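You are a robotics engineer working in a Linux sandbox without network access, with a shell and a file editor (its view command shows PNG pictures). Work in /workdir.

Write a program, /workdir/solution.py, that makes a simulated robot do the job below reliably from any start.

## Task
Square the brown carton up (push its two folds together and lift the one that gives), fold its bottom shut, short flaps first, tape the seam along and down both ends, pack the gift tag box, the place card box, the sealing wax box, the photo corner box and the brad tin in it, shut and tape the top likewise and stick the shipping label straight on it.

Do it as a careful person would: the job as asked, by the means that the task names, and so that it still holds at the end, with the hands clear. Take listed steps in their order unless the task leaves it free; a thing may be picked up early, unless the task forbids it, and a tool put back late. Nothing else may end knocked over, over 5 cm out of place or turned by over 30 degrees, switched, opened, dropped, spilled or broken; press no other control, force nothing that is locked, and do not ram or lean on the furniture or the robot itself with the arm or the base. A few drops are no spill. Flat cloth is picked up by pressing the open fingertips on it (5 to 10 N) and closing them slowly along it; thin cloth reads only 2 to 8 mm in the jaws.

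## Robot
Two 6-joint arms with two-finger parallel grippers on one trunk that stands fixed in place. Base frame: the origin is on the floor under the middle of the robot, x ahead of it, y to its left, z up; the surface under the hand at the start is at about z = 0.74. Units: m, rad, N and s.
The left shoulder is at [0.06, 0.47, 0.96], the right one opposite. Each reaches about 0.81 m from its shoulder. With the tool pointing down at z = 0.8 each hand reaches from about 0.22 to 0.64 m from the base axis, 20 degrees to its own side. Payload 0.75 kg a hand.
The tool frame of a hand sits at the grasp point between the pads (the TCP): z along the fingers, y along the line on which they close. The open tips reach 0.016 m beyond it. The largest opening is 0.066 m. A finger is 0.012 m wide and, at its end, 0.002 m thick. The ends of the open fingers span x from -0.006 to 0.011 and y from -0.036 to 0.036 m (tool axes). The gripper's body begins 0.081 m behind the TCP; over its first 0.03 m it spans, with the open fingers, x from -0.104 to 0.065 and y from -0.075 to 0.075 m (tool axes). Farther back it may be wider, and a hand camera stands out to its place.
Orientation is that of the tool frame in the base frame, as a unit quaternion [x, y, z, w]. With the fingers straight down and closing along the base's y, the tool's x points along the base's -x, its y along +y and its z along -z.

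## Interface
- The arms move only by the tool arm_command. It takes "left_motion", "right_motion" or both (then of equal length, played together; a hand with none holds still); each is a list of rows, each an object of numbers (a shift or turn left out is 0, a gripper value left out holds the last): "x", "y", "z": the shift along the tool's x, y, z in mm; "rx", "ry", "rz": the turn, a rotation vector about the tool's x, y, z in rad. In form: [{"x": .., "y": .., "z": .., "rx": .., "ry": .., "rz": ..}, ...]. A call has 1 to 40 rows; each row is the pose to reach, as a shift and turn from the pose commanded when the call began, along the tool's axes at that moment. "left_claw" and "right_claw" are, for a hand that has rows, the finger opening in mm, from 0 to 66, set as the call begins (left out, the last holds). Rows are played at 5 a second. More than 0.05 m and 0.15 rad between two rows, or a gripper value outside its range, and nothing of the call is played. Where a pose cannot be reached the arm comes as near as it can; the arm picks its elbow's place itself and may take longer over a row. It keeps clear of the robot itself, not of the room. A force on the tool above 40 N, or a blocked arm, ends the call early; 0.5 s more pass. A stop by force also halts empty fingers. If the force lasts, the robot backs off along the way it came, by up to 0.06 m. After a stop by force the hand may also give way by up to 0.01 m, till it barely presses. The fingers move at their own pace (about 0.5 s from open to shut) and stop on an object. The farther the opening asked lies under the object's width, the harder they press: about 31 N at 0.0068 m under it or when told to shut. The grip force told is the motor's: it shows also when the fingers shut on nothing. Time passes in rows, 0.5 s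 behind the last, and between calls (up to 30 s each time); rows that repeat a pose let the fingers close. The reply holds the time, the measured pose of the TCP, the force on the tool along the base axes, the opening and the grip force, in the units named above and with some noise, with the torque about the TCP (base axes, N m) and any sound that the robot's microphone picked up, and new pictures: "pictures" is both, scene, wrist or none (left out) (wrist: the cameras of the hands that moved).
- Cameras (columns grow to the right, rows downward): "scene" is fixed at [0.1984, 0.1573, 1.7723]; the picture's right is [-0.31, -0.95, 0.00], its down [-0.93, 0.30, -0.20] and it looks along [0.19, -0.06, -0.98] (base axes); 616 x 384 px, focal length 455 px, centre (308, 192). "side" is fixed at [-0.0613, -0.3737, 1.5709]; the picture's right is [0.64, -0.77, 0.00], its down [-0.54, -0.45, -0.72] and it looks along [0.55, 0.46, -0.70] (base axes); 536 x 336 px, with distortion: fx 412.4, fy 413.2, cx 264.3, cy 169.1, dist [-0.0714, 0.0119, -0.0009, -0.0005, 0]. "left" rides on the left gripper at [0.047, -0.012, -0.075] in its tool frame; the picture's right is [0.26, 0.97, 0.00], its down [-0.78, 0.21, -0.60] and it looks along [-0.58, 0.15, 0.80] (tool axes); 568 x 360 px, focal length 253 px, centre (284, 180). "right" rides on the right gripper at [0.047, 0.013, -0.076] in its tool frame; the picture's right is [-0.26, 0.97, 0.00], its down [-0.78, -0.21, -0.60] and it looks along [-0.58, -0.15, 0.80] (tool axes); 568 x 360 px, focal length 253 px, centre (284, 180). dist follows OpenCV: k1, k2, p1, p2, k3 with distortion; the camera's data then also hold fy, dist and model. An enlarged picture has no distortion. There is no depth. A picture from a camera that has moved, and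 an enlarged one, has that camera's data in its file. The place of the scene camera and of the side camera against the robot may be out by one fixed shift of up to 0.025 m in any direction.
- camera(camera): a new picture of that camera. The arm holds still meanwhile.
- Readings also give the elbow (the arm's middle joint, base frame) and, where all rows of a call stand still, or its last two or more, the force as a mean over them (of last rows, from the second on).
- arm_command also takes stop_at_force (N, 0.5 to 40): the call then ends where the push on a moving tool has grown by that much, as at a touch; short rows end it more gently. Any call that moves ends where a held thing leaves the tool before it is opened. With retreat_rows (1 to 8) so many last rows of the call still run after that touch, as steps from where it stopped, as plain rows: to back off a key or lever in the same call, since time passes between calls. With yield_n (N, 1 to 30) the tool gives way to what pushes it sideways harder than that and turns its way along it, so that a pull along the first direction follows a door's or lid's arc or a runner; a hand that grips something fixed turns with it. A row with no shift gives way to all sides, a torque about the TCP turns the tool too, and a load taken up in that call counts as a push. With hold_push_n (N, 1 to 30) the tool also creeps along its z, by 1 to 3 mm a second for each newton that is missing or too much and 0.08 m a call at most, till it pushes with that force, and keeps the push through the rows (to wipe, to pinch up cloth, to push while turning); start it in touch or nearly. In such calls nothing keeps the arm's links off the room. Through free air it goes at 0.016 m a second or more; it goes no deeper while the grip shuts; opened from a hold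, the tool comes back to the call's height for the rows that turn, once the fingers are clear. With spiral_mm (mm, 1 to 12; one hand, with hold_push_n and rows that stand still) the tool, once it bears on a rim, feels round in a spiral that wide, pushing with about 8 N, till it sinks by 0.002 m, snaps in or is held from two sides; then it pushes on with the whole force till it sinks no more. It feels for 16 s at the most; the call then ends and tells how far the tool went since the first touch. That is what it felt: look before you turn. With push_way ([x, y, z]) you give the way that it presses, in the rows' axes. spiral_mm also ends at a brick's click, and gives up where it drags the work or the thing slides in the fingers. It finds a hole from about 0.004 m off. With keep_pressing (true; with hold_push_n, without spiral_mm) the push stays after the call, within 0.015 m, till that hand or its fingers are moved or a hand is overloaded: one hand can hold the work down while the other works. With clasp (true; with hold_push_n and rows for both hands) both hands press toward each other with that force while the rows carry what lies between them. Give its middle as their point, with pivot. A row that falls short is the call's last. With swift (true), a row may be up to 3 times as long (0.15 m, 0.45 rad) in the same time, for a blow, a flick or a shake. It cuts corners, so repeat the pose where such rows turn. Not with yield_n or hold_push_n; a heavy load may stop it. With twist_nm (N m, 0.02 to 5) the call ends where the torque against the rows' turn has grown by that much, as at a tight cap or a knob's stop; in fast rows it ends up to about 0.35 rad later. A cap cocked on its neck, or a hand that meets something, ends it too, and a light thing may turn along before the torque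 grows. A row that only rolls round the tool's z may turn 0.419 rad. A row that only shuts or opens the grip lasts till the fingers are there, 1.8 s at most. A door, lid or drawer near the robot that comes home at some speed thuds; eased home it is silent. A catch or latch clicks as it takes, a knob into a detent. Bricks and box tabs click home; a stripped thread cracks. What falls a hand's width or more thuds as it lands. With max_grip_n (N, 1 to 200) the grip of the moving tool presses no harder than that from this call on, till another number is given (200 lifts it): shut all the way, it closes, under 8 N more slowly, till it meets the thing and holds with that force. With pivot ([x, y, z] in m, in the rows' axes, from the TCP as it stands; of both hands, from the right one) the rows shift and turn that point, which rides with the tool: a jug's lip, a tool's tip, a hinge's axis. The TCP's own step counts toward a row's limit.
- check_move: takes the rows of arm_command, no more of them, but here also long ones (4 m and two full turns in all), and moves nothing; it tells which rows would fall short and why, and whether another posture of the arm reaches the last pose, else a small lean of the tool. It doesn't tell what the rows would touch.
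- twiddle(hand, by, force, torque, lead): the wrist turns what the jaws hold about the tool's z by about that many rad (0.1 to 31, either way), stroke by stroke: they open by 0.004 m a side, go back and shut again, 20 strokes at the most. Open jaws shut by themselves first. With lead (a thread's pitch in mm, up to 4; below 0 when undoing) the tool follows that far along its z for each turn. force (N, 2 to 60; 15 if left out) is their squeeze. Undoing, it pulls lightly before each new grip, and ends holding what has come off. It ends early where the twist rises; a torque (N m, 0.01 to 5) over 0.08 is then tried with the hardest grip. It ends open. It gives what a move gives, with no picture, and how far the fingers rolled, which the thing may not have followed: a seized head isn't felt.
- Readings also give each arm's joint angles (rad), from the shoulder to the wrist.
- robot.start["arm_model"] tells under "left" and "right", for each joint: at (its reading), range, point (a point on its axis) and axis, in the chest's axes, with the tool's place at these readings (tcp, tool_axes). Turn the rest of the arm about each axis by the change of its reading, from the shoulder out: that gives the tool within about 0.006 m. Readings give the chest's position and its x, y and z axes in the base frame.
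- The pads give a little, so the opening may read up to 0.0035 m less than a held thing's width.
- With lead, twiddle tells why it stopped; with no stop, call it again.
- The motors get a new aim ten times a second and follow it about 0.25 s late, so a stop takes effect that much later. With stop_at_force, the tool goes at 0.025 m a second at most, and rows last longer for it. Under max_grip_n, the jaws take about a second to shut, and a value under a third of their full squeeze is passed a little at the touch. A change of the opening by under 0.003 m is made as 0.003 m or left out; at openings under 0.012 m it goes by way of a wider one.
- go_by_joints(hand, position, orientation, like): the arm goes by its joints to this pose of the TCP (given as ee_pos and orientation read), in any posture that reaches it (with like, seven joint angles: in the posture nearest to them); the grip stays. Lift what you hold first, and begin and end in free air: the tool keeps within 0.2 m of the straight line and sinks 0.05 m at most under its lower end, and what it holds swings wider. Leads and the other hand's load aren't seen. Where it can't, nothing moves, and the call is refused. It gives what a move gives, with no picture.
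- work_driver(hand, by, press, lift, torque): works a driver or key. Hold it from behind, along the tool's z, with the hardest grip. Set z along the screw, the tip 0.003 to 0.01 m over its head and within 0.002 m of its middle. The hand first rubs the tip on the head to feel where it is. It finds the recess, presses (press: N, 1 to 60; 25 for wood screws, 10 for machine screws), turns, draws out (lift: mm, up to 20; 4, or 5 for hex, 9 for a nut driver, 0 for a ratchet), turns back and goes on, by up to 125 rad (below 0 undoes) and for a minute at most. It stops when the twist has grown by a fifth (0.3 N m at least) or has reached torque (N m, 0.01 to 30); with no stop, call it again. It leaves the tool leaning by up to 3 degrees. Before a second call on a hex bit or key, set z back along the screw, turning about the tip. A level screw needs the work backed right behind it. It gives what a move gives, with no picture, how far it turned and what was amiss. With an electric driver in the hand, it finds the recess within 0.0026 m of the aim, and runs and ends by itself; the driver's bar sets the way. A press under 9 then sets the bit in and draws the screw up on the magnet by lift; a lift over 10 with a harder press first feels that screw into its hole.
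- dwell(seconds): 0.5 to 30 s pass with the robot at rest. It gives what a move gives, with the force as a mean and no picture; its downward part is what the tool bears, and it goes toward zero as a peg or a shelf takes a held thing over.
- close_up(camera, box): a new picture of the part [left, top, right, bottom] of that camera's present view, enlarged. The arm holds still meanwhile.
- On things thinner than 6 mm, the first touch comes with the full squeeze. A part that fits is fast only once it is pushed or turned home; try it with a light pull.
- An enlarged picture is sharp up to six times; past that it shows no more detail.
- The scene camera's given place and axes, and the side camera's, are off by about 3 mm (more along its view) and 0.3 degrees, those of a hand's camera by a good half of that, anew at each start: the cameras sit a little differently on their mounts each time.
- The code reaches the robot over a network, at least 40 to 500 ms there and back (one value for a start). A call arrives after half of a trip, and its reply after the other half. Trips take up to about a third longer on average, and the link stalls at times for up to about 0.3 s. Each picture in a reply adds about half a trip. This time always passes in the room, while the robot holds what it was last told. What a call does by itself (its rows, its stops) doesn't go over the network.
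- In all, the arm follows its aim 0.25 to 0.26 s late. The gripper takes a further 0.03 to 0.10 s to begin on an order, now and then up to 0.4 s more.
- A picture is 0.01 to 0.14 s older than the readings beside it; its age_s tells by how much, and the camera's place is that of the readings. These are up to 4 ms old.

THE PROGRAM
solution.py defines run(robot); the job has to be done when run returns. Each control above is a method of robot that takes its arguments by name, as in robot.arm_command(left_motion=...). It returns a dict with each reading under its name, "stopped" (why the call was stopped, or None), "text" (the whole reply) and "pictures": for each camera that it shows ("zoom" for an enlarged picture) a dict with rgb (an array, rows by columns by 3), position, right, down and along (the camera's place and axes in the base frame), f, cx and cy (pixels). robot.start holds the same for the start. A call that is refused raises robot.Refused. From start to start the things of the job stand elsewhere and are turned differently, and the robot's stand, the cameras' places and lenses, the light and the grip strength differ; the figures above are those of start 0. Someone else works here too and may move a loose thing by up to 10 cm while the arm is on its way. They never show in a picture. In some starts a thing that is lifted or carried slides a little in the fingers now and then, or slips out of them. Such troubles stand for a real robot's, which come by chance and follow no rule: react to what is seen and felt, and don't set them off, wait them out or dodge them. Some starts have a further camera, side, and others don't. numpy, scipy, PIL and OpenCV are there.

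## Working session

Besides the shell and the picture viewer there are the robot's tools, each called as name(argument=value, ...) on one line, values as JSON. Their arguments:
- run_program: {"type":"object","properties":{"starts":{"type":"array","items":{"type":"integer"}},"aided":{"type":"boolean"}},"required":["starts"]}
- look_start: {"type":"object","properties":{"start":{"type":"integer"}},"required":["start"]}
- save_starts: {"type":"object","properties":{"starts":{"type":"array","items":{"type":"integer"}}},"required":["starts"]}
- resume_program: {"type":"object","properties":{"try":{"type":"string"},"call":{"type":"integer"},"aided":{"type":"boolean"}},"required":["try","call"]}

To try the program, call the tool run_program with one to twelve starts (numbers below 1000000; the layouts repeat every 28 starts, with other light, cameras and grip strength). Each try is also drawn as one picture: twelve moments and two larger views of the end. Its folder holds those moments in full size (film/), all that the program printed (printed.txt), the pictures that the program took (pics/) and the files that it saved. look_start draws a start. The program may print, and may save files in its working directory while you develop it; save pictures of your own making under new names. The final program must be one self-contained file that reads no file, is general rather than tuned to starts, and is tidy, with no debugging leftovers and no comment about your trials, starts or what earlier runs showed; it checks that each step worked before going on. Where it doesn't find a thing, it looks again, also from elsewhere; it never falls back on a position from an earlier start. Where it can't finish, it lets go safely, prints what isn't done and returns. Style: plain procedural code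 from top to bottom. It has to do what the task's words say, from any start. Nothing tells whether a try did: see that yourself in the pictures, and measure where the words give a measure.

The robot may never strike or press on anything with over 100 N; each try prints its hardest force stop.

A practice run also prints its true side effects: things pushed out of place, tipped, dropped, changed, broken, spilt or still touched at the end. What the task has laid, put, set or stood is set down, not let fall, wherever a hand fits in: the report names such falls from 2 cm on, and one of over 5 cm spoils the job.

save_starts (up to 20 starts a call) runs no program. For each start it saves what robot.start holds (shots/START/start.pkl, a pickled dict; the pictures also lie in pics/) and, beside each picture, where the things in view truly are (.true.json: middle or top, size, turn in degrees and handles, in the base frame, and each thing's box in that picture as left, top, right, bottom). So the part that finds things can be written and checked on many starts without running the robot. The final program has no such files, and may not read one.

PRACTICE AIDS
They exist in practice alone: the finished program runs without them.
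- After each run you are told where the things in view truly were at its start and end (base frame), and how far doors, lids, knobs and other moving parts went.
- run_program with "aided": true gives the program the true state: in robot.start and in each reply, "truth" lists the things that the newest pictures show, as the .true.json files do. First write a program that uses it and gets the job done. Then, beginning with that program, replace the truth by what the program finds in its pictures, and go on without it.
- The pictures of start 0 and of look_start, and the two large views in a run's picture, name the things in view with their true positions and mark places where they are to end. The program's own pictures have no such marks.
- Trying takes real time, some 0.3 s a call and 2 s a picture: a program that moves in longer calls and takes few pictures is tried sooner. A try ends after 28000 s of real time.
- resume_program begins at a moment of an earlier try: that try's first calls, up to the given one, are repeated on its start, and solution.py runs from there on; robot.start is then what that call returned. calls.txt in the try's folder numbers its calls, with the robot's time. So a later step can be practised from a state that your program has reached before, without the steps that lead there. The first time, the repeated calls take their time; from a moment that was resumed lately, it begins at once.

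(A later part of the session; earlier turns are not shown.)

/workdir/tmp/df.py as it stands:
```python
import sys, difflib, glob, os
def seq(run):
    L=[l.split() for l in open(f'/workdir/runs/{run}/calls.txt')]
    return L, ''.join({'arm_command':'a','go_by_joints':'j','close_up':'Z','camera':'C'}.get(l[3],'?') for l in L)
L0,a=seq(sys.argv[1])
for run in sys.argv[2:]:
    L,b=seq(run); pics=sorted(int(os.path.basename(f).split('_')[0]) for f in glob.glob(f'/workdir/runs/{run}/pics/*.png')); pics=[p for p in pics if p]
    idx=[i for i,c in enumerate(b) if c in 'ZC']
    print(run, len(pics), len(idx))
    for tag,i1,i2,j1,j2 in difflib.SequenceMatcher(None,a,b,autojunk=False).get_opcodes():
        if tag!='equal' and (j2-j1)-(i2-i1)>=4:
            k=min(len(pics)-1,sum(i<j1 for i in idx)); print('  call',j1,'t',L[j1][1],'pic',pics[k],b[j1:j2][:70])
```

run_program(starts=[205,206,207,208,209,210,211,212,213,214,215,216], aided=false)

```text
start 205: the program ran to its end; ended at 1343 s after 845 calls; force stops 0; side effects: none; picture: runs/186_start205/film.png
truly, at the start (base frame, m): brown carton middle [0.45, 0.024, 0.742], turned -93.0 degrees; gift tag box middle [0.578, 0.337, 0.759], turned -92.0 degrees; brown carton inside top [0.408, 0.027, 0.818], turned -93.0 degrees; place card box middle [0.579, 0.247, 0.76], turned -86.0 degrees; sealing wax box middle [0.443, 0.334, 0.757], turned -86.0 degrees; photo corner box middle [0.469, 0.245, 0.758], turned -92.0 degrees; brad tin middle [0.389, 0.243, 0.756], turned -89.0 degrees; shipping label middle [0.456, -0.488, 0.815], turned -110.0 degrees; brown carton back bottom flap middle [0.356, -0.12, 0.751], turned to 0.0 degrees (shut 90.0, open 0.0); brown carton front bottom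 flap middle [0.364, 0.029, 0.742], turned to 0.0 degrees (shut 90.0, open 0.0); brown carton right bottom flap middle [0.357, -0.156, 0.744], turned to -0.0 degrees (shut 90.0, open 0.0); brown carton left bottom flap middle [0.37, 0.064, 0.748], turned to 0.0 degrees (shut 90.0, open 0.0); brown carton back wall middle [0.442, -0.125, 0.751], turned to 178.0 degrees (shut 90.0, open 0.0); brown carton left wall middle [0.452, 0.06, 0.748], turned to 2.0 degrees (shut 90.0, open 0.0); brown carton back top flap middle [0.528, -0.13, 0.751], turned to 0.0 degrees (shut 90.0, open 0.0); brown carton front top flap middle [0.536, 0.02, 0.742], turned to 0.0 degrees (shut 90.0, open 0.0)
truly, at the end (base frame, m): brown carton middle [0.406, 0.07, 0.79], turned -18.0 degrees; gift tag box middle [0.355, -0.012, 0.76], turned 163.0 degrees; brown carton inside top [0.382, -0.003, 0.748], turned -18.0 degrees; place card box middle [0.379, -0.01, 0.787], turned 164.0 degrees; sealing wax box middle [0.409, -0.023, 0.758], turned 164.0 degrees; photo corner box middle [0.391, 0.016, 0.815], turned 162.0 degrees; brad tin middle [0.379, -0.04, 0.812], turned 164.0 degrees; shipping label middle [0.378, -0.018, 0.84], turned -108.0 degrees; label feeder middle [0.481, -0.497, 0.777], turned -110.0 degrees
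truly, parts that move: brown carton back bottom flap turns from 90 (shut) to 0 (open) degrees: 0 at the start, -1.5 to 90.7 on the way, 90 at the end; brown carton front bottom flap turns from 90 (shut) to 0 (open) degrees: 0 at the start, -1.4 to 90.7 on the way, 90 at the end; brown carton right bottom flap turns from 90 (shut) to 0 (open) degrees: -0 at the start, -0 to 160.9 on the way, 89.7 at the end; brown carton left bottom flap turns from 90 (shut) to 0 (open) degrees: 0 at the start, 0 to 167.2 on the way, 89.7 at the end; brown carton back wall turns from 90 (shut) to 0 (open) degrees: 178 at the start, 56.5 to 178 on the way, 92.6 at the end; brown carton left wall turns from 90 (shut) to 0 (open) degrees: 2 at the start, 2 to 123.5 on the way, 87.4 at the end; brown carton back top flap turns from 90 (shut) to 0 (open) degrees: 0 at the start, -0.5 to 90.5 on the way, 90.4 at the end; brown carton front top flap turns from 90 (shut) to 0 (open) degrees: 0 at the start, -0.3 to 90.5 on the way, 90.5 at the end

start 206: the program ran to its end; ended at 1359 s after 881 calls; force stops 0; side effects: none; picture: runs/186_start206/film.png
truly, at the start (base frame, m): brown carton middle [0.494, 0.116, 0.742], turned -87.0 degrees; gift tag box middle [0.609, 0.429, 0.759], turned -90.0 degrees; brown carton inside top [0.452, 0.114, 0.818], turned -87.0 degrees; place card box middle [0.615, 0.339, 0.76], turned -84.0 degrees; sealing wax box middle [0.475, 0.421, 0.757], turned -84.0 degrees; photo corner box middle [0.505, 0.333, 0.758], turned -90.0 degrees; brad tin middle [0.425, 0.328, 0.756], turned -87.0 degrees; shipping label middle [0.566, -0.38, 0.815], turned -105.0 degrees; brown carton back bottom flap middle [0.415, -0.038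, 0.751], turned to 0.0 degrees (shut 90.0, open 0.0); brown carton front bottom flap middle [0.408, 0.112, 0.742], turned to 0.0 degrees (shut 90.0, open 0.0); brown carton left bottom flap middle [0.411, 0.147, 0.748], turned to 0.0 degrees (shut 90.0, open 0.0); brown carton back wall middle [0.501, -0.034, 0.751], turned to 178.0 degrees (shut 90.0, open 0.0); brown carton left wall middle [0.493, 0.151, 0.748], turned to 2.0 degrees (shut 90.0, open 0.0); brown carton back top flap middle [0.587, -0.03, 0.751], turned to 0.0 degrees (shut 90.0, open 0.0); blue tape gun middle [0.506, -0.221, 0.769], turned 3.0 degrees; order tray middle [0.527, 0.379, 0.745], turned -87.0 degrees
truly, at the end (base frame, m): brown carton middle [0.423, 0.128, 0.79], turned -20.0 degrees; gift tag box middle [0.372, 0.049, 0.76], turned 163.0 degrees; brown carton inside top [0.396, 0.056, 0.748], turned -20.0 degrees; place card box middle [0.395, 0.054, 0.787], turned 163.0 degrees; sealing wax box middle [0.421, 0.035, 0.758], turned 162.0 degrees; photo corner box middle [0.406, 0.075, 0.815], turned 164.0 degrees; brad tin middle [0.392, 0.02, 0.812], turned 166.0 degrees; shipping label middle [0.393, 0.04, 0.84], turned -111.0 degrees
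truly, parts that move: brown carton back bottom flap turns from 90 (shut) to 0 (open) degrees: 0 at the start, -1.5 to 90.5 on the way, 90 at the end; brown carton front bottom flap turns from 90 (shut) to 0 (open) degrees: 0 at the start, -1.3 to 90.5 on the way, 90 at the end; brown carton left bottom flap turns from 90 (shut) to 0 (open) degrees: 0 at the start, 0 to 167.9 on the way, 89.7 at the end; brown carton back wall turns from 90 (shut) to 0 (open) degrees: 178 at the start, 56.2 to 178 on the way, 92.6 at the end; brown carton left wall turns from 90 (shut) to 0 (open) degrees: 2 at the start, 2 to 123.8 on the way, 87.4 at the end; brown carton back top flap turns from 90 (shut) to 0 (open) degrees: 0 at the start, -1.5 to 90.5 on the way, 90.5 at the end; brown carton front top flap turns from 90 (shut) to 0 (open) degrees: 0 at the start, -0.8 to 90.5 on the way, 90.5 at the end; brown carton left top flap turns from 90 (shut) to 0 (open) degrees: 0 at the start, 0 to 167.3 on the way, 97.8 at the end

start 207: the program ran to its end; ended at 1391 s after 842 calls; force stops 0; side effects: none; picture: runs/186_start207/film.png
truly, at the start (base frame, m): brown carton middle [0.43, 0.09, 0.742], turned -90.0 degrees; gift tag box middle [0.304, 0.262, 0.759], turned 87.0 degrees; brown carton inside top [0.388, 0.09, 0.818], turned -90.0 degrees; place card box middle [0.304, 0.352, 0.76], turned 93.0 degrees; sealing wax box middle [0.439, 0.262, 0.757], turned 93.0 degrees; photo corner box middle [0.414, 0.352, 0.758], turned 87.0 degrees; brad tin middle [0.494, 0.352, 0.756], turned 90.0 degrees; shipping label middle [0.369, -0.461, 0.815], turned -60.0 degrees; brown carton back bottom flap middle [0.344, -0.06, 0.751], turned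 to 0.0 degrees (shut 90.0, open 0.0); brown carton front bottom flap middle [0.344, 0.09, 0.742], turned to 0.0 degrees (shut 90.0, open 0.0); brown carton left bottom flap middle [0.348, 0.125, 0.748], turned to 0.0 degrees (shut 90.0, open 0.0); brown carton back wall middle [0.431, -0.06, 0.751], turned to 178.0 degrees (shut 90.0, open 0.0); order tray middle [0.389, 0.307, 0.745], turned 90.0 degrees; brown carton left wall middle [0.43, 0.125, 0.748], turned to 2.0 degrees (shut 90.0, open 0.0); brown carton back top flap middle [0.517, -0.06, 0.751], turned to 0.0 degrees (shut 90.0, open 0.0); brown carton front top flap middle [0.517, 0.09, 0.742], turned to 0.0 degrees (shut 90.0, open 0.0)
truly, at the end (base frame, m): brown carton middle [0.388, 0.099, 0.79], turned -21.0 degrees; gift tag box middle [0.338, 0.02, 0.76], turned -20.0 degrees; brown carton inside top [0.36, 0.028, 0.748], turned -21.0 degrees; place card box middle [0.361, 0.023, 0.787], turned -19.0 degrees; sealing wax box middle [0.387, 0.007, 0.758], turned -20.0 degrees; photo corner box middle [0.37, 0.044, 0.815], turned -19.0 degrees; brad tin middle [0.353, -0.008, 0.813], turned -18.0 degrees; shipping label middle [0.353, 0.014, 0.84], turned -111.0 degrees; label feeder middle [0.391, -0.448, 0.777], turned -60.0 degrees
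truly, parts that move: brown carton back bottom flap turns from 90 (shut) to 0 (open) degrees: 0 at the start, -1.5 to 90.4 on the way, 90 at the end; brown carton front bottom flap turns from 90 (shut) to 0 (open) degrees: 0 at the start, -1.4 to 90.4 on the way, 90 at the end; brown carton left bottom flap turns from 90 (shut) to 0 (open) degrees: 0 at the start, 0 to 157.7 on the way, 89.7 at the end; brown carton back wall turns from 90 (shut) to 0 (open) degrees: 178 at the start, 52.5 to 178 on the way, 92.6 at the end; brown carton left wall turns from 90 (shut) to 0 (open) degrees: 2 at the start, 2 to 127.5 on the way, 87.4 at the end; brown carton back top flap turns from 90 (shut) to 0 (open) degrees: 0 at the start, -0.8 to 90.4 on the way, 90.4 at the end; brown carton front top flap turns from 90 (shut) to 0 (open) degrees: 0 at the start, -0.9 to 90.5 on the way, 90.4 at the end; brown carton left top flap turns from 90 (shut) to 0 (open) degrees: 0 at the start, 0 to 161.8 on the way, 94.7 at the end

start 208: the program ran to its end; ended at 1425 s after 867 calls; force stops 0; side effects: none; picture: runs/186_start208/film.png
truly, at the start (base frame, m): gift tag box middle [0.519, 0.372, 0.759], turned -93.0 degrees; brown carton inside top [0.403, 0.099, 0.818], turned -105.0 degrees; place card box middle [0.519, 0.282, 0.76], turned -87.0 degrees; sealing wax box middle [0.384, 0.373, 0.757], turned -87.0 degrees; photo corner box middle [0.409, 0.282, 0.758], turned -93.0 degrees; brad tin middle [0.329, 0.283, 0.756], turned -90.0 degrees; shipping label middle [0.341, -0.436, 0.815], turned -102.0 degrees; brown carton back bottom flap middle [0.32, -0.034, 0.751], turned to 0.0 degrees (shut 90.0, open 0.0); brown carton back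 wall middle [0.404, -0.056, 0.751], turned to 178.0 degrees (shut 90.0, open 0.0); brown carton front bottom flap middle [0.36, 0.111, 0.742], turned to 0.0 degrees (shut 90.0, open 0.0); brown carton left bottom flap middle [0.373, 0.144, 0.748], turned to 0.0 degrees (shut 90.0, open 0.0); order tray middle [0.434, 0.327, 0.745], turned -90.0 degrees; brown carton left wall middle [0.452, 0.122, 0.748], turned to 2.0 degrees (shut 90.0, open 0.0); brown carton back top flap middle [0.487, -0.079, 0.751], turned to 0.0 degrees (shut 90.0, open 0.0); brown carton front top flap middle [0.526, 0.065, 0.742], turned to 0.0 degrees (shut 90.0, open 0.0); brown carton left top flap middle [0.532, 0.1, 0.748], turned to 0.0 degrees (shut 90.0, open 0.0)
truly, at the end (base frame, m): brown carton middle [0.392, 0.112, 0.79], turned -22.0 degrees; gift tag box middle [0.34, 0.033, 0.76], turned 160.0 degrees; brown carton inside top [0.364, 0.041, 0.748], turned -22.0 degrees; place card box middle [0.361, 0.032, 0.787], turned 161.0 degrees; sealing wax box middle [0.387, 0.018, 0.758], turned 160.0 degrees; photo corner box middle [0.375, 0.059, 0.815], turned 160.0 degrees; brad tin middle [0.358, 0.005, 0.813], turned 161.0 degrees; shipping label middle [0.362, 0.02, 0.84], turned -112.0 degrees; label feeder middle [0.366, -0.441, 0.777], turned -102.0 degrees
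truly, parts that move: brown carton back bottom flap turns from 90 (shut) to 0 (open) degrees: 0 at the start, -1.5 to 90.7 on the way, 90 at the end; brown carton back wall turns from 90 (shut) to 0 (open) degrees: 178 at the start, 56.1 to 178 on the way, 92.6 at the end; brown carton front bottom flap turns from 90 (shut) to 0 (open) degrees: 0 at the start, -1.4 to 90.5 on the way, 90 at the end; brown carton left bottom flap turns from 90 (shut) to 0 (open) degrees: 0 at the start, 0 to 161.9 on the way, 89.7 at the end; brown carton left wall turns from 90 (shut) to 0 (open) degrees: 2 at the start, 2 to 123.9 on the way, 87.4 at the end; brown carton back top flap turns from 90 (shut) to 0 (open) degrees: 0 at the start, -1.3 to 90.4 on the way, 90.4 at the end; brown carton front top flap turns from 90 (shut) to 0 (open) degrees: 0 at the start, -0.4 to 90.5 on the way, 90.5 at the end; brown carton left top flap turns from 90 (shut) to 0 (open) degrees: 0 at the start, 0 to 165.5 on the way, 97 at the end

start 209: the program ran to its end; ended at 1671 s after 866 calls; force stops 0; side effects: none; picture: runs/186_start209/film.png
truly, at the start (base frame, m): brown carton middle [0.48, 0.09, 0.742], turned -90.0 degrees; gift tag box middle [0.57, 0.39, 0.759], turned -93.0 degrees; brown carton inside top [0.438, 0.09, 0.818], turned -90.0 degrees; place card box middle [0.57, 0.3, 0.76], turned -87.0 degrees; sealing wax box middle [0.435, 0.39, 0.757], turned -87.0 degrees; photo corner box middle [0.46, 0.3, 0.758], turned -93.0 degrees; brad tin middle [0.38, 0.3, 0.756], turned -90.0 degrees; shipping label middle [0.464, -0.425, 0.815], turned -90.0 degrees; brown carton back bottom flap middle [0.394, -0.06, 0.751], turned to 0.0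 degrees (shut 90.0, open 0.0); brown carton back wall middle [0.481, -0.06, 0.751], turned to 178.0 degrees (shut 90.0, open 0.0); brown carton front bottom flap middle [0.394, 0.09, 0.742], turned to 0.0 degrees (shut 90.0, open 0.0); brown carton left bottom flap middle [0.398, 0.125, 0.748], turned to 0.0 degrees (shut 90.0, open 0.0); order tray middle [0.485, 0.345, 0.745], turned -90.0 degrees; brown carton left wall middle [0.48, 0.125, 0.748], turned to 2.0 degrees (shut 90.0, open 0.0); brown carton back top flap middle [0.567, -0.06, 0.751], turned to 0.0 degrees (shut 90.0, open 0.0); brown carton front top flap middle [0.567, 0.09, 0.742], turned to 0.0 degrees (shut 90.0, open 0.0)
truly, at the end (base frame, m): brown carton middle [0.41, 0.126, 0.79], turned -21.0 degrees; gift tag box middle [0.355, 0.048, 0.76], turned 160.0 degrees; brown carton inside top [0.382, 0.054, 0.748], turned -21.0 degrees; place card box middle [0.379, 0.048, 0.787], turned 161.0 degrees; sealing wax box middle [0.405, 0.032, 0.758], turned 161.0 degrees; photo corner box middle [0.389, 0.074, 0.815], turned 161.0 degrees; brad tin middle [0.374, 0.022, 0.813], turned 161.0 degrees; shipping label middle [0.376, 0.041, 0.84], turned -111.0 degrees; label feeder middle [0.49, -0.425, 0.777], turned -90.0 degrees
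truly, parts that move: brown carton back bottom flap turns from 90 (shut) to 0 (open) degrees: 0 at the start, -1.5 to 90.5 on the way, 90 at the end; brown carton back wall turns from 90 (shut) to 0 (open) degrees: 178 at the start, 54.1 to 178 on the way, 92.6 at the end; brown carton front bottom flap turns from 90 (shut) to 0 (open) degrees: 0 at the start, -1.4 to 90.4 on the way, 90 at the end; brown carton left bottom flap turns from 90 (shut) to 0 (open) degrees: 0 at the start, 0 to 159.5 on the way, 89.7 at the end; brown carton left wall turns from 90 (shut) to 0 (open) degrees: 2 at the start, 2 to 125.9 on the way, 87.4 at the end; brown carton back top flap turns from 90 (shut) to 0 (open) degrees: 0 at the start, -1.7 to 90.5 on the way, 90.4 at the end; brown carton front top flap turns from 90 (shut) to 0 (open) degrees: 0 at the start, -0.2 to 90.5 on the way, 90.5 at the end; brown carton left top flap turns from 90 (shut) to 0 (open) degrees: 0 at the start, 0 to 165.2 on the way, 97.8 at the end

start 210: the program ran to its end; ended at 1448 s after 871 calls; force stops 0; side effects: none; picture: runs/186_start210/film.png
truly, at the start (base frame, m): brown carton middle [0.465, 0.162, 0.742], turned -83.0 degrees; gift tag box middle [0.52, 0.44, 0.759], turned -93.0 degrees; brown carton inside top [0.424, 0.157, 0.818], turned -83.0 degrees; place card box middle [0.52, 0.35, 0.76], turned -87.0 degrees; sealing wax box middle [0.385, 0.44, 0.757], turned -87.0 degrees; photo corner box middle [0.41, 0.35, 0.758], turned -93.0 degrees; brad tin middle [0.33, 0.35, 0.756], turned -90.0 degrees; shipping label middle [0.448, -0.367, 0.815], turned -113.0 degrees; brown carton back bottom flap middle [0.399, 0.003, 0.751], turned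 to 0.0 degrees (shut 90.0, open 0.0); brown carton front bottom flap middle [0.38, 0.152, 0.742], turned to 0.0 degrees (shut 90.0, open 0.0); brown carton left bottom flap middle [0.379, 0.187, 0.748], turned to 0.0 degrees (shut 90.0, open 0.0); brown carton back wall middle [0.484, 0.014, 0.751], turned to 178.0 degrees (shut 90.0, open 0.0); brown carton left wall middle [0.461, 0.197, 0.748], turned to 2.0 degrees (shut 90.0, open 0.0); blue tape gun middle [0.418, -0.193, 0.769], turned -6.0 degrees; order tray middle [0.435, 0.395, 0.745], turned -90.0 degrees; brown carton back top flap middle [0.57, 0.025, 0.751], turned to 0.0 degrees (shut 90.0, open 0.0)
truly, at the end (base frame, m): brown carton middle [0.386, 0.131, 0.79], turned -19.0 degrees; gift tag box middle [0.334, 0.052, 0.76], turned 162.0 degrees; brown carton inside top [0.361, 0.059, 0.748], turned -19.0 degrees; place card box middle [0.358, 0.053, 0.787], turned 164.0 degrees; sealing wax box middle [0.386, 0.038, 0.758], turned 162.0 degrees; photo corner box middle [0.369, 0.076, 0.815], turned 162.0 degrees; brad tin middle [0.353, 0.023, 0.813], turned 163.0 degrees; shipping label middle [0.355, 0.043, 0.84], turned -108.0 degrees; order tray middle [0.435, 0.395, 0.745], turned -90.0 degrees; teal t-shirt middle [0.631, 0.623, 0.776], its own corners (two of the hem, then the upper outer ends) [[0.635, 0.544, 0.745], [0.627, 0.616, 0.745], [0.729, 0.672, 0.745], [0.554, 0.568, 0.745]], the middle of its top edge [0.654, 0.707, 0.749], 20% lying open
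truly, parts that move: brown carton back bottom flap turns from 90 (shut) to 0 (open) degrees: 0 at the start, -1.5 to 90.7 on the way, 90 at the end; brown carton front bottom flap turns from 90 (shut) to 0 (open) degrees: 0 at the start, -1.4 to 90.6 on the way, 90 at the end; brown carton left bottom flap turns from 90 (shut) to 0 (open) degrees: 0 at the start, 0 to 159.7 on the way, 89.7 at the end; brown carton back wall turns from 90 (shut) to 0 (open) degrees: 178 at the start, 56 to 178 on the way, 92.6 at the end; brown carton left wall turns from 90 (shut) to 0 (open) degrees: 2 at the start, 2 to 124.1 on the way, 87.4 at the end; brown carton back top flap turns from 90 (shut) to 0 (open) degrees: 0 at the start, -0.2 to 90.5 on the way, 90.5 at the end; brown carton front top flap turns from 90 (shut) to 0 (open) degrees: 0 at the start, -0.4 to 90.4 on the way, 90.4 at the end; brown carton left top flap turns from 90 (shut) to 0 (open) degrees: 0 at the start, 0 to 160.6 on the way, 93.7 at the end

start 211: the program ran to its end; ended at 1299 s after 857 calls; force stops 0; side effects: none; picture: runs/186_start211/film.png
truly, at the start (base frame, m): brown carton middle [0.436, 0.148, 0.742], turned -90.0 degrees; gift tag box middle [0.518, 0.432, 0.759], turned -94.0 degrees; brown carton inside top [0.394, 0.148, 0.818], turned -90.0 degrees; place card box middle [0.517, 0.342, 0.76], turned -88.0 degrees; sealing wax box middle [0.383, 0.433, 0.757], turned -88.0 degrees; photo corner box middle [0.407, 0.343, 0.758], turned -94.0 degrees; brad tin middle [0.327, 0.344, 0.756], turned -91.0 degrees; shipping label middle [0.365, -0.387, 0.815], turned -82.0 degrees; brown carton back bottom flap middle [0.35, -0.002, 0.751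], turned to 0.0 degrees (shut 90.0, open 0.0); brown carton front bottom flap middle [0.349, 0.148, 0.742], turned to 0.0 degrees (shut 90.0, open 0.0); brown carton back wall middle [0.436, -0.002, 0.751], turned to 178.0 degrees (shut 90.0, open 0.0); brown carton left bottom flap middle [0.353, 0.183, 0.748], turned to 0.0 degrees (shut 90.0, open 0.0); order tray middle [0.432, 0.388, 0.745], turned -91.0 degrees; brown carton left wall middle [0.436, 0.183, 0.748], turned to 2.0 degrees (shut 90.0, open 0.0); brown carton back top flap middle [0.522, -0.001, 0.751], turned to 0.0 degrees (shut 90.0, open 0.0); brown carton front top flap middle [0.522, 0.148, 0.742], turned to 0.0 degrees (shut 90.0, open 0.0)
truly, at the end (base frame, m): brown carton middle [0.393, 0.082, 0.79], turned -21.0 degrees; gift tag box middle [0.34, 0.006, 0.76], turned 159.0 degrees; brown carton inside top [0.365, 0.01, 0.748], turned -21.0 degrees; place card box middle [0.364, 0.005, 0.787], turned 161.0 degrees; sealing wax box middle [0.39, -0.009, 0.758], turned 161.0 degrees; photo corner box middle [0.371, 0.028, 0.815], turned 161.0 degrees; brad tin middle [0.357, -0.027, 0.813], turned 161.0 degrees; shipping label middle [0.362, -0.01, 0.84], turned -112.0 degrees; label feeder middle [0.391, -0.383, 0.777], turned -82.0 degrees
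truly, parts that move: brown carton back bottom flap turns from 90 (shut) to 0 (open) degrees: 0 at the start, -1.5 to 90.6 on the way, 90 at the end; brown carton front bottom flap turns from 90 (shut) to 0 (open) degrees: 0 at the start, -1.4 to 90.5 on the way, 90 at the end; brown carton back wall turns from 90 (shut) to 0 (open) degrees: 178 at the start, 53.9 to 178 on the way, 92.6 at the end; brown carton left bottom flap turns from 90 (shut) to 0 (open) degrees: 0 at the start, 0 to 163.3 on the way, 89.7 at the end; brown carton left wall turns from 90 (shut) to 0 (open) degrees: 2 at the start, 2 to 126.1 on the way, 87.4 at the end; brown carton back top flap turns from 90 (shut) to 0 (open) degrees: 0 at the start, -1.2 to 90.4 on the way, 90.4 at the end; brown carton front top flap turns from 90 (shut) to 0 (open) degrees: 0 at the start, -0.6 to 90.6 on the way, 90.5 at the end; brown carton left top flap turns from 90 (shut) to 0 (open) degrees: 0 at the start, 0 to 165.1 on the way, 97.9 at the end

start 212: the program ran to its end; ended at 1438 s after 962 calls; force stops 0; side effects: none; picture: runs/186_start212/film.png
truly, at the start (base frame, m): brown carton middle [0.471, 0.147, 0.742], turned -109.0 degrees; gift tag box middle [0.514, 0.437, 0.759], turned -91.0 degrees; brown carton inside top [0.431, 0.16, 0.818], turned -109.0 degrees; place card box middle [0.517, 0.347, 0.76], turned -85.0 degrees; sealing wax box middle [0.379, 0.432, 0.757], turned -85.0 degrees; photo corner box middle [0.407, 0.343, 0.758], turned -91.0 degrees; brad tin middle [0.327, 0.34, 0.756], turned -88.0 degrees; shipping label middle [0.396, -0.366, 0.815], turned -87.0 degrees; brown carton back bottom flap middle [0.341, 0.032, 0.751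], turned to 0.0 degrees (shut 90.0, open 0.0); brown carton right bottom flap middle [0.333, -0.002, 0.744], turned to -0.0 degrees (shut 90.0, open 0.0); brown carton back wall middle [0.423, 0.005, 0.751], turned to 178.0 degrees (shut 90.0, open 0.0); order tray middle [0.431, 0.389, 0.745], turned -88.0 degrees; brown carton right wall middle [0.411, -0.029, 0.744], turned to 2.0 degrees (shut 90.0, open 0.0); brown carton front bottom flap middle [0.389, 0.174, 0.742], turned to 0.0 degrees (shut 90.0, open 0.0); brown carton back top flap middle [0.504, -0.023, 0.751], turned to 0.0 degrees (shut 90.0, open 0.0); blue tape gun middle [0.408, -0.209, 0.769], turned 6.0 degrees
truly, at the end (base frame, m): brown carton middle [0.396, 0.101, 0.79], turned -21.0 degrees; gift tag box middle [0.343, 0.025, 0.76], turned 161.0 degrees; brown carton inside top [0.369, 0.029, 0.748], turned -21.0 degrees; place card box middle [0.366, 0.024, 0.787], turned 162.0 degrees; sealing wax box middle [0.395, 0.008, 0.758], turned 161.0 degrees; photo corner box middle [0.375, 0.048, 0.815], turned 162.0 degrees; brad tin middle [0.36, -0.007, 0.813], turned 165.0 degrees; shipping label middle [0.364, 0.012, 0.84], turned -111.0 degrees
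truly, parts that move: brown carton back bottom flap turns from 90 (shut) to 0 (open) degrees: 0 at the start, -1.5 to 90.6 on the way, 90 at the end; brown carton right bottom flap turns from 90 (shut) to 0 (open) degrees: -0 at the start, -0 to 161.8 on the way, 89.7 at the end; brown carton back wall turns from 90 (shut) to 0 (open) degrees: 178 at the start, 51 to 178 on the way, 92.6 at the end; brown carton right wall turns from 90 (shut) to 0 (open) degrees: 2 at the start, 2 to 129 on the way, 87.4 at the end; brown carton front bottom flap turns from 90 (shut) to 0 (open) degrees: 0 at the start, -1.4 to 90.6 on the way, 90 at the end; brown carton back top flap turns from 90 (shut) to 0 (open) degrees: 0 at the start, -0.4 to 90.4 on the way, 90.4 at the end; brown carton left bottom flap turns from 90 (shut) to 0 (open) degrees: 0 at the start, -0.3 to 160.5 on the way, 89.7 at the end; brown carton left wall turns from 90 (shut) to 0 (open) degrees: 2 at the start, 2 to 129 on the way, 87.4 at the end

start 213: the program ran to its end; ended at 1285 s after 852 calls; force stops 0; side effects: none; picture: runs/186_start213/film.png
truly, at the start (base frame, m): gift tag box middle [0.566, 0.382, 0.759], turned -91.0 degrees; brown carton inside top [0.451, 0.074, 0.818], turned -121.0 degrees; place card box middle [0.569, 0.292, 0.76], turned -85.0 degrees; sealing wax box middle [0.431, 0.377, 0.757], turned -85.0 degrees; photo corner box middle [0.459, 0.288, 0.758], turned -91.0 degrees; brad tin middle [0.379, 0.285, 0.756], turned -88.0 degrees; shipping label middle [0.474, -0.436, 0.815], turned -90.0 degrees; order tray middle [0.482, 0.334, 0.745], turned -88.0 degrees; brown carton back bottom flap middle [0.336, -0.032, 0.751],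 turned to 0.0 degrees (shut 90.0, open 0.0); brown carton back wall middle [0.41, -0.077, 0.751], turned to 178.0 degrees (shut 90.0, open 0.0); brown carton left bottom flap middle [0.434, 0.124, 0.748], turned to 0.0 degrees (shut 90.0, open 0.0); brown carton front bottom flap middle [0.413, 0.096, 0.742], turned to 0.0 degrees (shut 90.0, open 0.0); brown carton back top flap middle [0.484, -0.121, 0.751], turned to 0.0 degrees (shut 90.0, open 0.0); brown carton left wall middle [0.505, 0.082, 0.748], turned to 2.0 degrees (shut 90.0, open 0.0); brown carton front top flap middle [0.561, 0.007, 0.742], turned to 0.0 degrees (shut 90.0, open 0.0); blue tape gun middle [0.52, -0.252, 0.769], turned 15.0 degrees
truly, at the end (base frame, m): gift tag box middle [0.379, 0.066, 0.76], turned 159.0 degrees; brown carton inside top [0.393, 0.044, 0.748], turned -22.0 degrees; place card box middle [0.391, 0.038, 0.787], turned 161.0 degrees; sealing wax box middle [0.418, 0.024, 0.758], turned 160.0 degrees; photo corner box middle [0.404, 0.061, 0.815], turned 162.0 degrees; brad tin middle [0.384, 0.009, 0.813], turned 162.0 degrees; shipping label middle [0.388, 0.033, 0.84], turned -111.0 degrees; label feeder middle [0.5, -0.436, 0.777], turned -90.0 degrees
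truly, parts that move: brown carton back bottom flap turns from 90 (shut) to 0 (open) degrees: 0 at the start, -1.5 to 90.5 on the way, 90 at the end; brown carton back wall turns from 90 (shut) to 0 (open) degrees: 178 at the start, 57.7 to 178 on the way, 92.6 at the end; brown carton left bottom flap turns from 90 (shut) to 0 (open) degrees: 0 at the start, 0 to 163.7 on the way, 89.7 at the end; brown carton front bottom flap turns from 90 (shut) to 0 (open) degrees: 0 at the start, -1.4 to 90.6 on the way, 90 at the end; brown carton back top flap turns from 90 (shut) to 0 (open) degrees: 0 at the start, -1.5 to 90.4 on the way, 90.3 at the end; brown carton left wall turns from 90 (shut) to 0 (open) degrees: 2 at the start, 2 to 122.3 on the way, 87.4 at the end; brown carton front top flap turns from 90 (shut) to 0 (open) degrees: 0 at the start, -0.2 to 90.4 on the way, 90.4 at the end; brown carton left top flap turns from 90 (shut) to 0 (open) degrees: 0 at the start, 0 to 160.4 on the way, 92.5 at the end

start 214: the program ran to its end; ended at 1416 s after 877 calls; force stops 0; side effects: none; picture: runs/186_start214/film.png
truly, at the start (base frame, m): brown carton middle [0.419, 0.068, 0.742], turned -113.0 degrees; gift tag box middle [0.343, 0.289, 0.759], turned 85.0 degrees; brown carton inside top [0.38, 0.085, 0.818], turned -113.0 degrees; place card box middle [0.347, 0.379, 0.76], turned 91.0 degrees; sealing wax box middle [0.478, 0.284, 0.757], turned 91.0 degrees; photo corner box middle [0.457, 0.375, 0.758], turned 85.0 degrees; brad tin middle [0.537, 0.372, 0.756], turned 88.0 degrees; shipping label middle [0.39, -0.417, 0.815], turned -109.0 degrees; brown carton back wall middle [0.361, -0.07, 0.751], turned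 to 178.0 degrees (shut 90.0, open 0.0); brown carton back bottom flap middle [0.281, -0.037, 0.751], turned to 0.0 degrees (shut 90.0, open 0.0); brown carton back top flap middle [0.441, -0.103, 0.751], turned to 0.0 degrees (shut 90.0, open 0.0); brown carton front bottom flap middle [0.339, 0.102, 0.742], turned to 0.0 degrees (shut 90.0, open 0.0); brown carton left wall middle [0.432, 0.101, 0.748], turned to 2.0 degrees (shut 90.0, open 0.0); brown carton front top flap middle [0.498, 0.035, 0.742], turned to 0.0 degrees (shut 90.0, open 0.0); brown carton left bottom flap middle [0.356, 0.133, 0.748], turned to 0.0 degrees (shut 90.0, open 0.0); brown carton left top flap middle [0.508, 0.069, 0.748], turned to 0.0 degrees (shut 90.0, open 0.0)
truly, at the end (base frame, m): gift tag box middle [0.325, 0.06, 0.76], turned -18.0 degrees; brown carton inside top [0.353, 0.065, 0.748], turned -20.0 degrees; place card box middle [0.349, 0.058, 0.787], turned -17.0 degrees; sealing wax box middle [0.379, 0.045, 0.758], turned -17.0 degrees; photo corner box middle [0.361, 0.08, 0.815], turned -18.0 degrees; brad tin middle [0.346, 0.027, 0.812], turned -21.0 degrees; shipping label middle [0.348, 0.048, 0.84], turned -111.0 degrees; label feeder middle [0.414, -0.426, 0.777], turned -109.0 degrees
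truly, parts that move: brown carton back wall turns from 90 (shut) to 0 (open) degrees: 178 at the start, 55.7 to 178 on the way, 92.6 at the end; brown carton back bottom flap turns from 90 (shut) to 0 (open) degrees: 0 at the start, -1.5 to 90.7 on the way, 90 at the end; brown carton back top flap turns from 90 (shut) to 0 (open) degrees: 0 at the start, -0.5 to 90.4 on the way, 90.3 at the end; brown carton front bottom flap turns from 90 (shut) to 0 (open) degrees: 0 at the start, -1.4 to 90.7 on the way, 90 at the end; brown carton left wall turns from 90 (shut) to 0 (open) degrees: 2 at the start, 2 to 124.3 on the way, 87.4 at the end; brown carton front top flap turns from 90 (shut) to 0 (open) degrees: 0 at the start, -0.1 to 90.4 on the way, 90.3 at the end; brown carton left bottom flap turns from 90 (shut) to 0 (open) degrees: 0 at the start, 0 to 165.3 on the way, 89.7 at the end; brown carton left top flap turns from 90 (shut) to 0 (open) degrees: 0 at the start, 0 to 156.8 on the way, 91.2 at the end

start 215: the program ran to its end; ended at 1501 s after 963 calls; force stops 0; side effects: none; picture: runs/186_start215/film.png
truly, at the start (base frame, m): brown carton middle [0.495, -0.027, 0.742], turned -82.0 degrees; gift tag box middle [0.62, 0.29, 0.759], turned -93.0 degrees; brown carton inside top [0.453, -0.033, 0.818], turned -82.0 degrees; place card box middle [0.62, 0.2, 0.76], turned -87.0 degrees; sealing wax box middle [0.485, 0.29, 0.757], turned -87.0 degrees; photo corner box middle [0.51, 0.2, 0.758], turned -93.0 degrees; brad tin middle [0.43, 0.2, 0.756], turned -90.0 degrees; shipping label middle [0.486, -0.547, 0.815], turned -97.0 degrees; order tray middle [0.535, 0.245, 0.745], turned -90.0 degrees; brown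 carton back bottom flap middle [0.43, -0.187, 0.751], turned to 0.0 degrees (shut 90.0, open 0.0); brown carton front bottom flap middle [0.409, -0.039, 0.742], turned to 0.0 degrees (shut 90.0, open 0.0); brown carton left bottom flap middle [0.408, -0.004, 0.748], turned to 0.0 degrees (shut 90.0, open 0.0); brown carton left wall middle [0.49, 0.008, 0.748], turned to 2.0 degrees (shut 90.0, open 0.0); brown carton back wall middle [0.516, -0.175, 0.751], turned to 178.0 degrees (shut 90.0, open 0.0); brown carton left top flap middle [0.571, 0.02, 0.748], turned to 0.0 degrees (shut 90.0, open 0.0); brown carton back top flap middle [0.601, -0.163, 0.751], turned to 0.0 degrees (shut 90.0, open 0.0)
truly, at the end (base frame, m): brown carton middle [0.412, 0.074, 0.79], turned -18.0 degrees; gift tag box middle [0.363, -0.008, 0.76], turned 164.0 degrees; brown carton inside top [0.388, 0.001, 0.748], turned -18.0 degrees; place card box middle [0.385, -0.006, 0.787], turned 164.0 degrees; photo corner box middle [0.395, 0.017, 0.815], turned 163.0 degrees; brad tin middle [0.38, -0.038, 0.813], turned -146.0 degrees; shipping label middle [0.387, -0.013, 0.84], turned -110.0 degrees; label feeder middle [0.512, -0.55, 0.777], turned -97.0 degrees
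truly, parts that move: brown carton back bottom flap turns from 90 (shut) to 0 (open) degrees: 0 at the start, -1.5 to 90.6 on the way, 90 at the end; brown carton front bottom flap turns from 90 (shut) to 0 (open) degrees: 0 at the start, -1.3 to 90.6 on the way, 90 at the end; brown carton left bottom flap turns from 90 (shut) to 0 (open) degrees: 0 at the start, 0 to 157.1 on the way, 89.7 at the end; brown carton left wall turns from 90 (shut) to 0 (open) degrees: 2 at the start, 2 to 126 on the way, 87.4 at the end; brown carton back wall turns from 90 (shut) to 0 (open) degrees: 178 at the start, 54 to 178 on the way, 92.6 at the end; brown carton left top flap turns from 90 (shut) to 0 (open) degrees: 0 at the start, 0 to 163.3 on the way, 96.5 at the end; brown carton back top flap turns from 90 (shut) to 0 (open) degrees: 0 at the start, -0.7 to 90.4 on the way, 90.3 at the end; brown carton front top flap turns from 90 (shut) to 0 (open) degrees: 0 at the start, -1.7 to 90.5 on the way, 90.4 at the end

start 216: the program ran to its end; ended at 1394 s after 855 calls; force stops 0; side effects: none; picture: runs/186_start216/film.png
truly, at the start (base frame, m): brown carton middle [0.48, 0.043, 0.742], turned -101.0 degrees; gift tag box middle [0.565, 0.33, 0.759], turned -93.0 degrees; brown carton inside top [0.438, 0.051, 0.818], turned -101.0 degrees; place card box middle [0.565, 0.24, 0.76], turned -87.0 degrees; sealing wax box middle [0.43, 0.33, 0.757], turned -87.0 degrees; photo corner box middle [0.455, 0.24, 0.758], turned -93.0 degrees; brad tin middle [0.375, 0.24, 0.756], turned -90.0 degrees; shipping label middle [0.511, -0.458, 0.815], turned -91.0 degrees; order tray middle [0.48, 0.285, 0.745], turned -90.0 degrees; brown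 carton back bottom flap middle [0.367, -0.088, 0.751], turned to 0.0 degrees (shut 90.0, open 0.0); brown carton back wall middle [0.452, -0.104, 0.751], turned to 178.0 degrees (shut 90.0, open 0.0); brown carton front bottom flap middle [0.395, 0.059, 0.742], turned to 0.0 degrees (shut 90.0, open 0.0); brown carton left bottom flap middle [0.405, 0.093, 0.748], turned to 0.0 degrees (shut 90.0, open 0.0); brown carton left wall middle [0.486, 0.078, 0.748], turned to 2.0 degrees (shut 90.0, open 0.0); teal t-shirt middle [0.681, 0.523, 0.776], its own corners (two of the hem, then the upper outer ends) [[0.685, 0.444, 0.745], [0.677, 0.516, 0.745], [0.779, 0.572, 0.745], [0.604, 0.468, 0.745]], the middle of its top edge [0.704, 0.607, 0.749], 20% lying open; washing tub middle [0.69, 0.52, 0.775], turned 0.0 degrees
truly, at the end (base frame, m): brown carton middle [0.406, 0.094, 0.79], turned -22.0 degrees; gift tag box middle [0.353, 0.018, 0.76], turned 158.0 degrees; brown carton inside top [0.377, 0.023, 0.748], turned -22.0 degrees; place card box middle [0.377, 0.019, 0.787], turned 160.0 degrees; sealing wax box middle [0.4, -0.001, 0.758], turned 159.0 degrees; photo corner box middle [0.388, 0.038, 0.815], turned 160.0 degrees; brad tin middle [0.372, -0.013, 0.813], turned 159.0 degrees; shipping label middle [0.372, 0.004, 0.84], turned -112.0 degrees
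truly, parts that move: brown carton back bottom flap turns from 90 (shut) to 0 (open) degrees: 0 at the start, -1.5 to 90.6 on the way, 90 at the end; brown carton back wall turns from 90 (shut) to 0 (open) degrees: 178 at the start, 55 to 178 on the way, 92.6 at the end; brown carton front bottom flap turns from 90 (shut) to 0 (open) degrees: 0 at the start, -1.4 to 90.5 on the way, 90 at the end; brown carton left bottom flap turns from 90 (shut) to 0 (open) degrees: 0 at the start, 0 to 172 on the way, 89.7 at the end; brown carton left wall turns from 90 (shut) to 0 (open) degrees: 2 at the start, 2 to 125 on the way, 87.4 at the end; brown carton back top flap turns from 90 (shut) to 0 (open) degrees: 0 at the start, -0.4 to 90.5 on the way, 90.4 at the end; brown carton front top flap turns from 90 (shut) to 0 (open) degrees: 0 at the start, -0.2 to 90.5 on the way, 90.5 at the end; brown carton left top flap turns from 90 (shut) to 0 (open) degrees: 0 at the start, 0 to 168.4 on the way, 98.1 at the end
```

```bash
cd /workdir && cmp solution.py runs/183_start191/solution.py && echo same; for d in runs/186_*; do echo "== $d: $(cat $d/printed.txt | tr '\n' '|' | cut -c1-250)"; done; cat tmp/v4.py; python3 tmp/df.py 186_start205 186_start209 186_start212 186_start215 2>&1 | cut -c1-200 | head -40
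```

```text
same
== runs/186_start205: 
== runs/186_start206: 
== runs/186_start207: 
== runs/186_start208: 
== runs/186_start209: 
== runs/186_start210: 
== runs/186_start211: 
== runs/186_start212: 
== runs/186_start213: 
== runs/186_start214: 
== runs/186_start215: 
== runs/186_start216: 
import sys, glob, os, cv2, json, numpy as np
from PIL import Image
rows = []; w, h = 184, 115
for run in sorted(glob.glob(f'/workdir/runs/{sys.argv[1]}_start*')):
    if run[-3:] in sys.argv[2:]: continue
    fs = sorted(glob.glob(run + '/pics/*.png'), key=lambda f: int(os.path.basename(f).split('_')[0])); pick = []
    num = [int(os.path.basename(f).split('_')[0]) for f in fs]
    for k, f in enumerate(fs):
        if f.endswith('right.png') and k > 20 and 'zoom' in fs[k-1] and 'zoom' in fs[k-2] and num[k-1] - num[k-2] == 1:
            j = json.load(open(f[:-3] + 'json')); im = np.array(Image.open(f).convert('RGB')).astype(int)
            if j['position'][1] > -0.25 and 0.88 < j["position"][2] < 1.08 and j['along'][2] < -0.2 and (im[..., 2] > im[..., 0] + 25).mean() < 0.02 and num[k]-num[k-1] < 7: pick.append(k)
    ld = lambda f: cv2.resize(np.array(Image.open(f).convert('RGB')), (w, h), interpolation=cv2.INTER_AREA)
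    ims = [ld(fs[k]) for k in pick[:5]]
    ims += [np.zeros((h, w, 3), np.uint8)] * (5 - len(ims)) + [ld(fs[pick[1] - 1]) if len(pick) > 1 else np.zeros((h, w, 3), np.uint8), ld(fs[-3])]
    row = np.hstack(ims); cv2.putText(row, run[-3:], (3, 14), 0, 0.5, (255, 255, 0), 2); rows.append(row)
Image.fromarray(np.vstack(rows)).save('/workdir/tmp/a.png')
186_start209 208 208
  call 64 t 114.8 pic 106 aaaaaa
  call 156 t 317.4 pic 200 aaaaaaaCZjjjCZjjaZaaaajjaCZaaaaaaaCZaaaaaaaaCZjajjjjjCZjCZaaaajjZZjaCj
  call 483 t 957.7 pic 542 ajZZjaCaaaZjjZj
  call 670 t 1318.6 pic 736 jjaZaaaZjj
186_start212 210 210
  call 50 t 68.5 pic 66 jjaZaaaaaZjjaZaaaaaaaaaaaaaaaaaaaaaajjZjjjaZaaaaaZjjaZaaaaaaaaaaaaaaaa
  call 167 t 227.4 pic 199 aZaaaaaaaaaaaaaaaaajjZjj
  call 347 t 519.4 pic 393 ZjjjjaZaa
  call 370 t 558.5 pic 419 jZZZjjaCaaaaaaaCZjjjCZjjaZaaaajjaCZaaaaaaaaaaCZaaaaaaaaCZjajjjjjCZjCZa
  call 873 t 1324.2 pic 938 aZaaaZjjj
186_start215 221 221
  call 74 t 100.0 pic 108 aaaaaaaaaaajjZjjjaZaaaaaZjjaZaaaaaaaaaaaaaaa
  call 285 t 436.6 pic 330 aaZjjjjaZaaaZjjjjjaZaaaZjjaZaaaZjjaZaaaZjjaZaaaZjjjjjaZ
  call 438 t 688.1 pic 493 jjaZaaaZjjjjaZaaaZjj
  call 561 t 899.6 pic 618 jZZjaCaaaZjjZjaaaaajZZjaZaaaaaajZjaCaaaZjjZjaaa
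  call 876 t 1387.6 pic 942 aZaaaZjj
```

```bash
cd /workdir && python3 tmp/v4.py 186 && ls -la tmp/a.png
```

```text
-rw-r--r-- 1 agent agent 2523525 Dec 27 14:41 tmp/a.png
```

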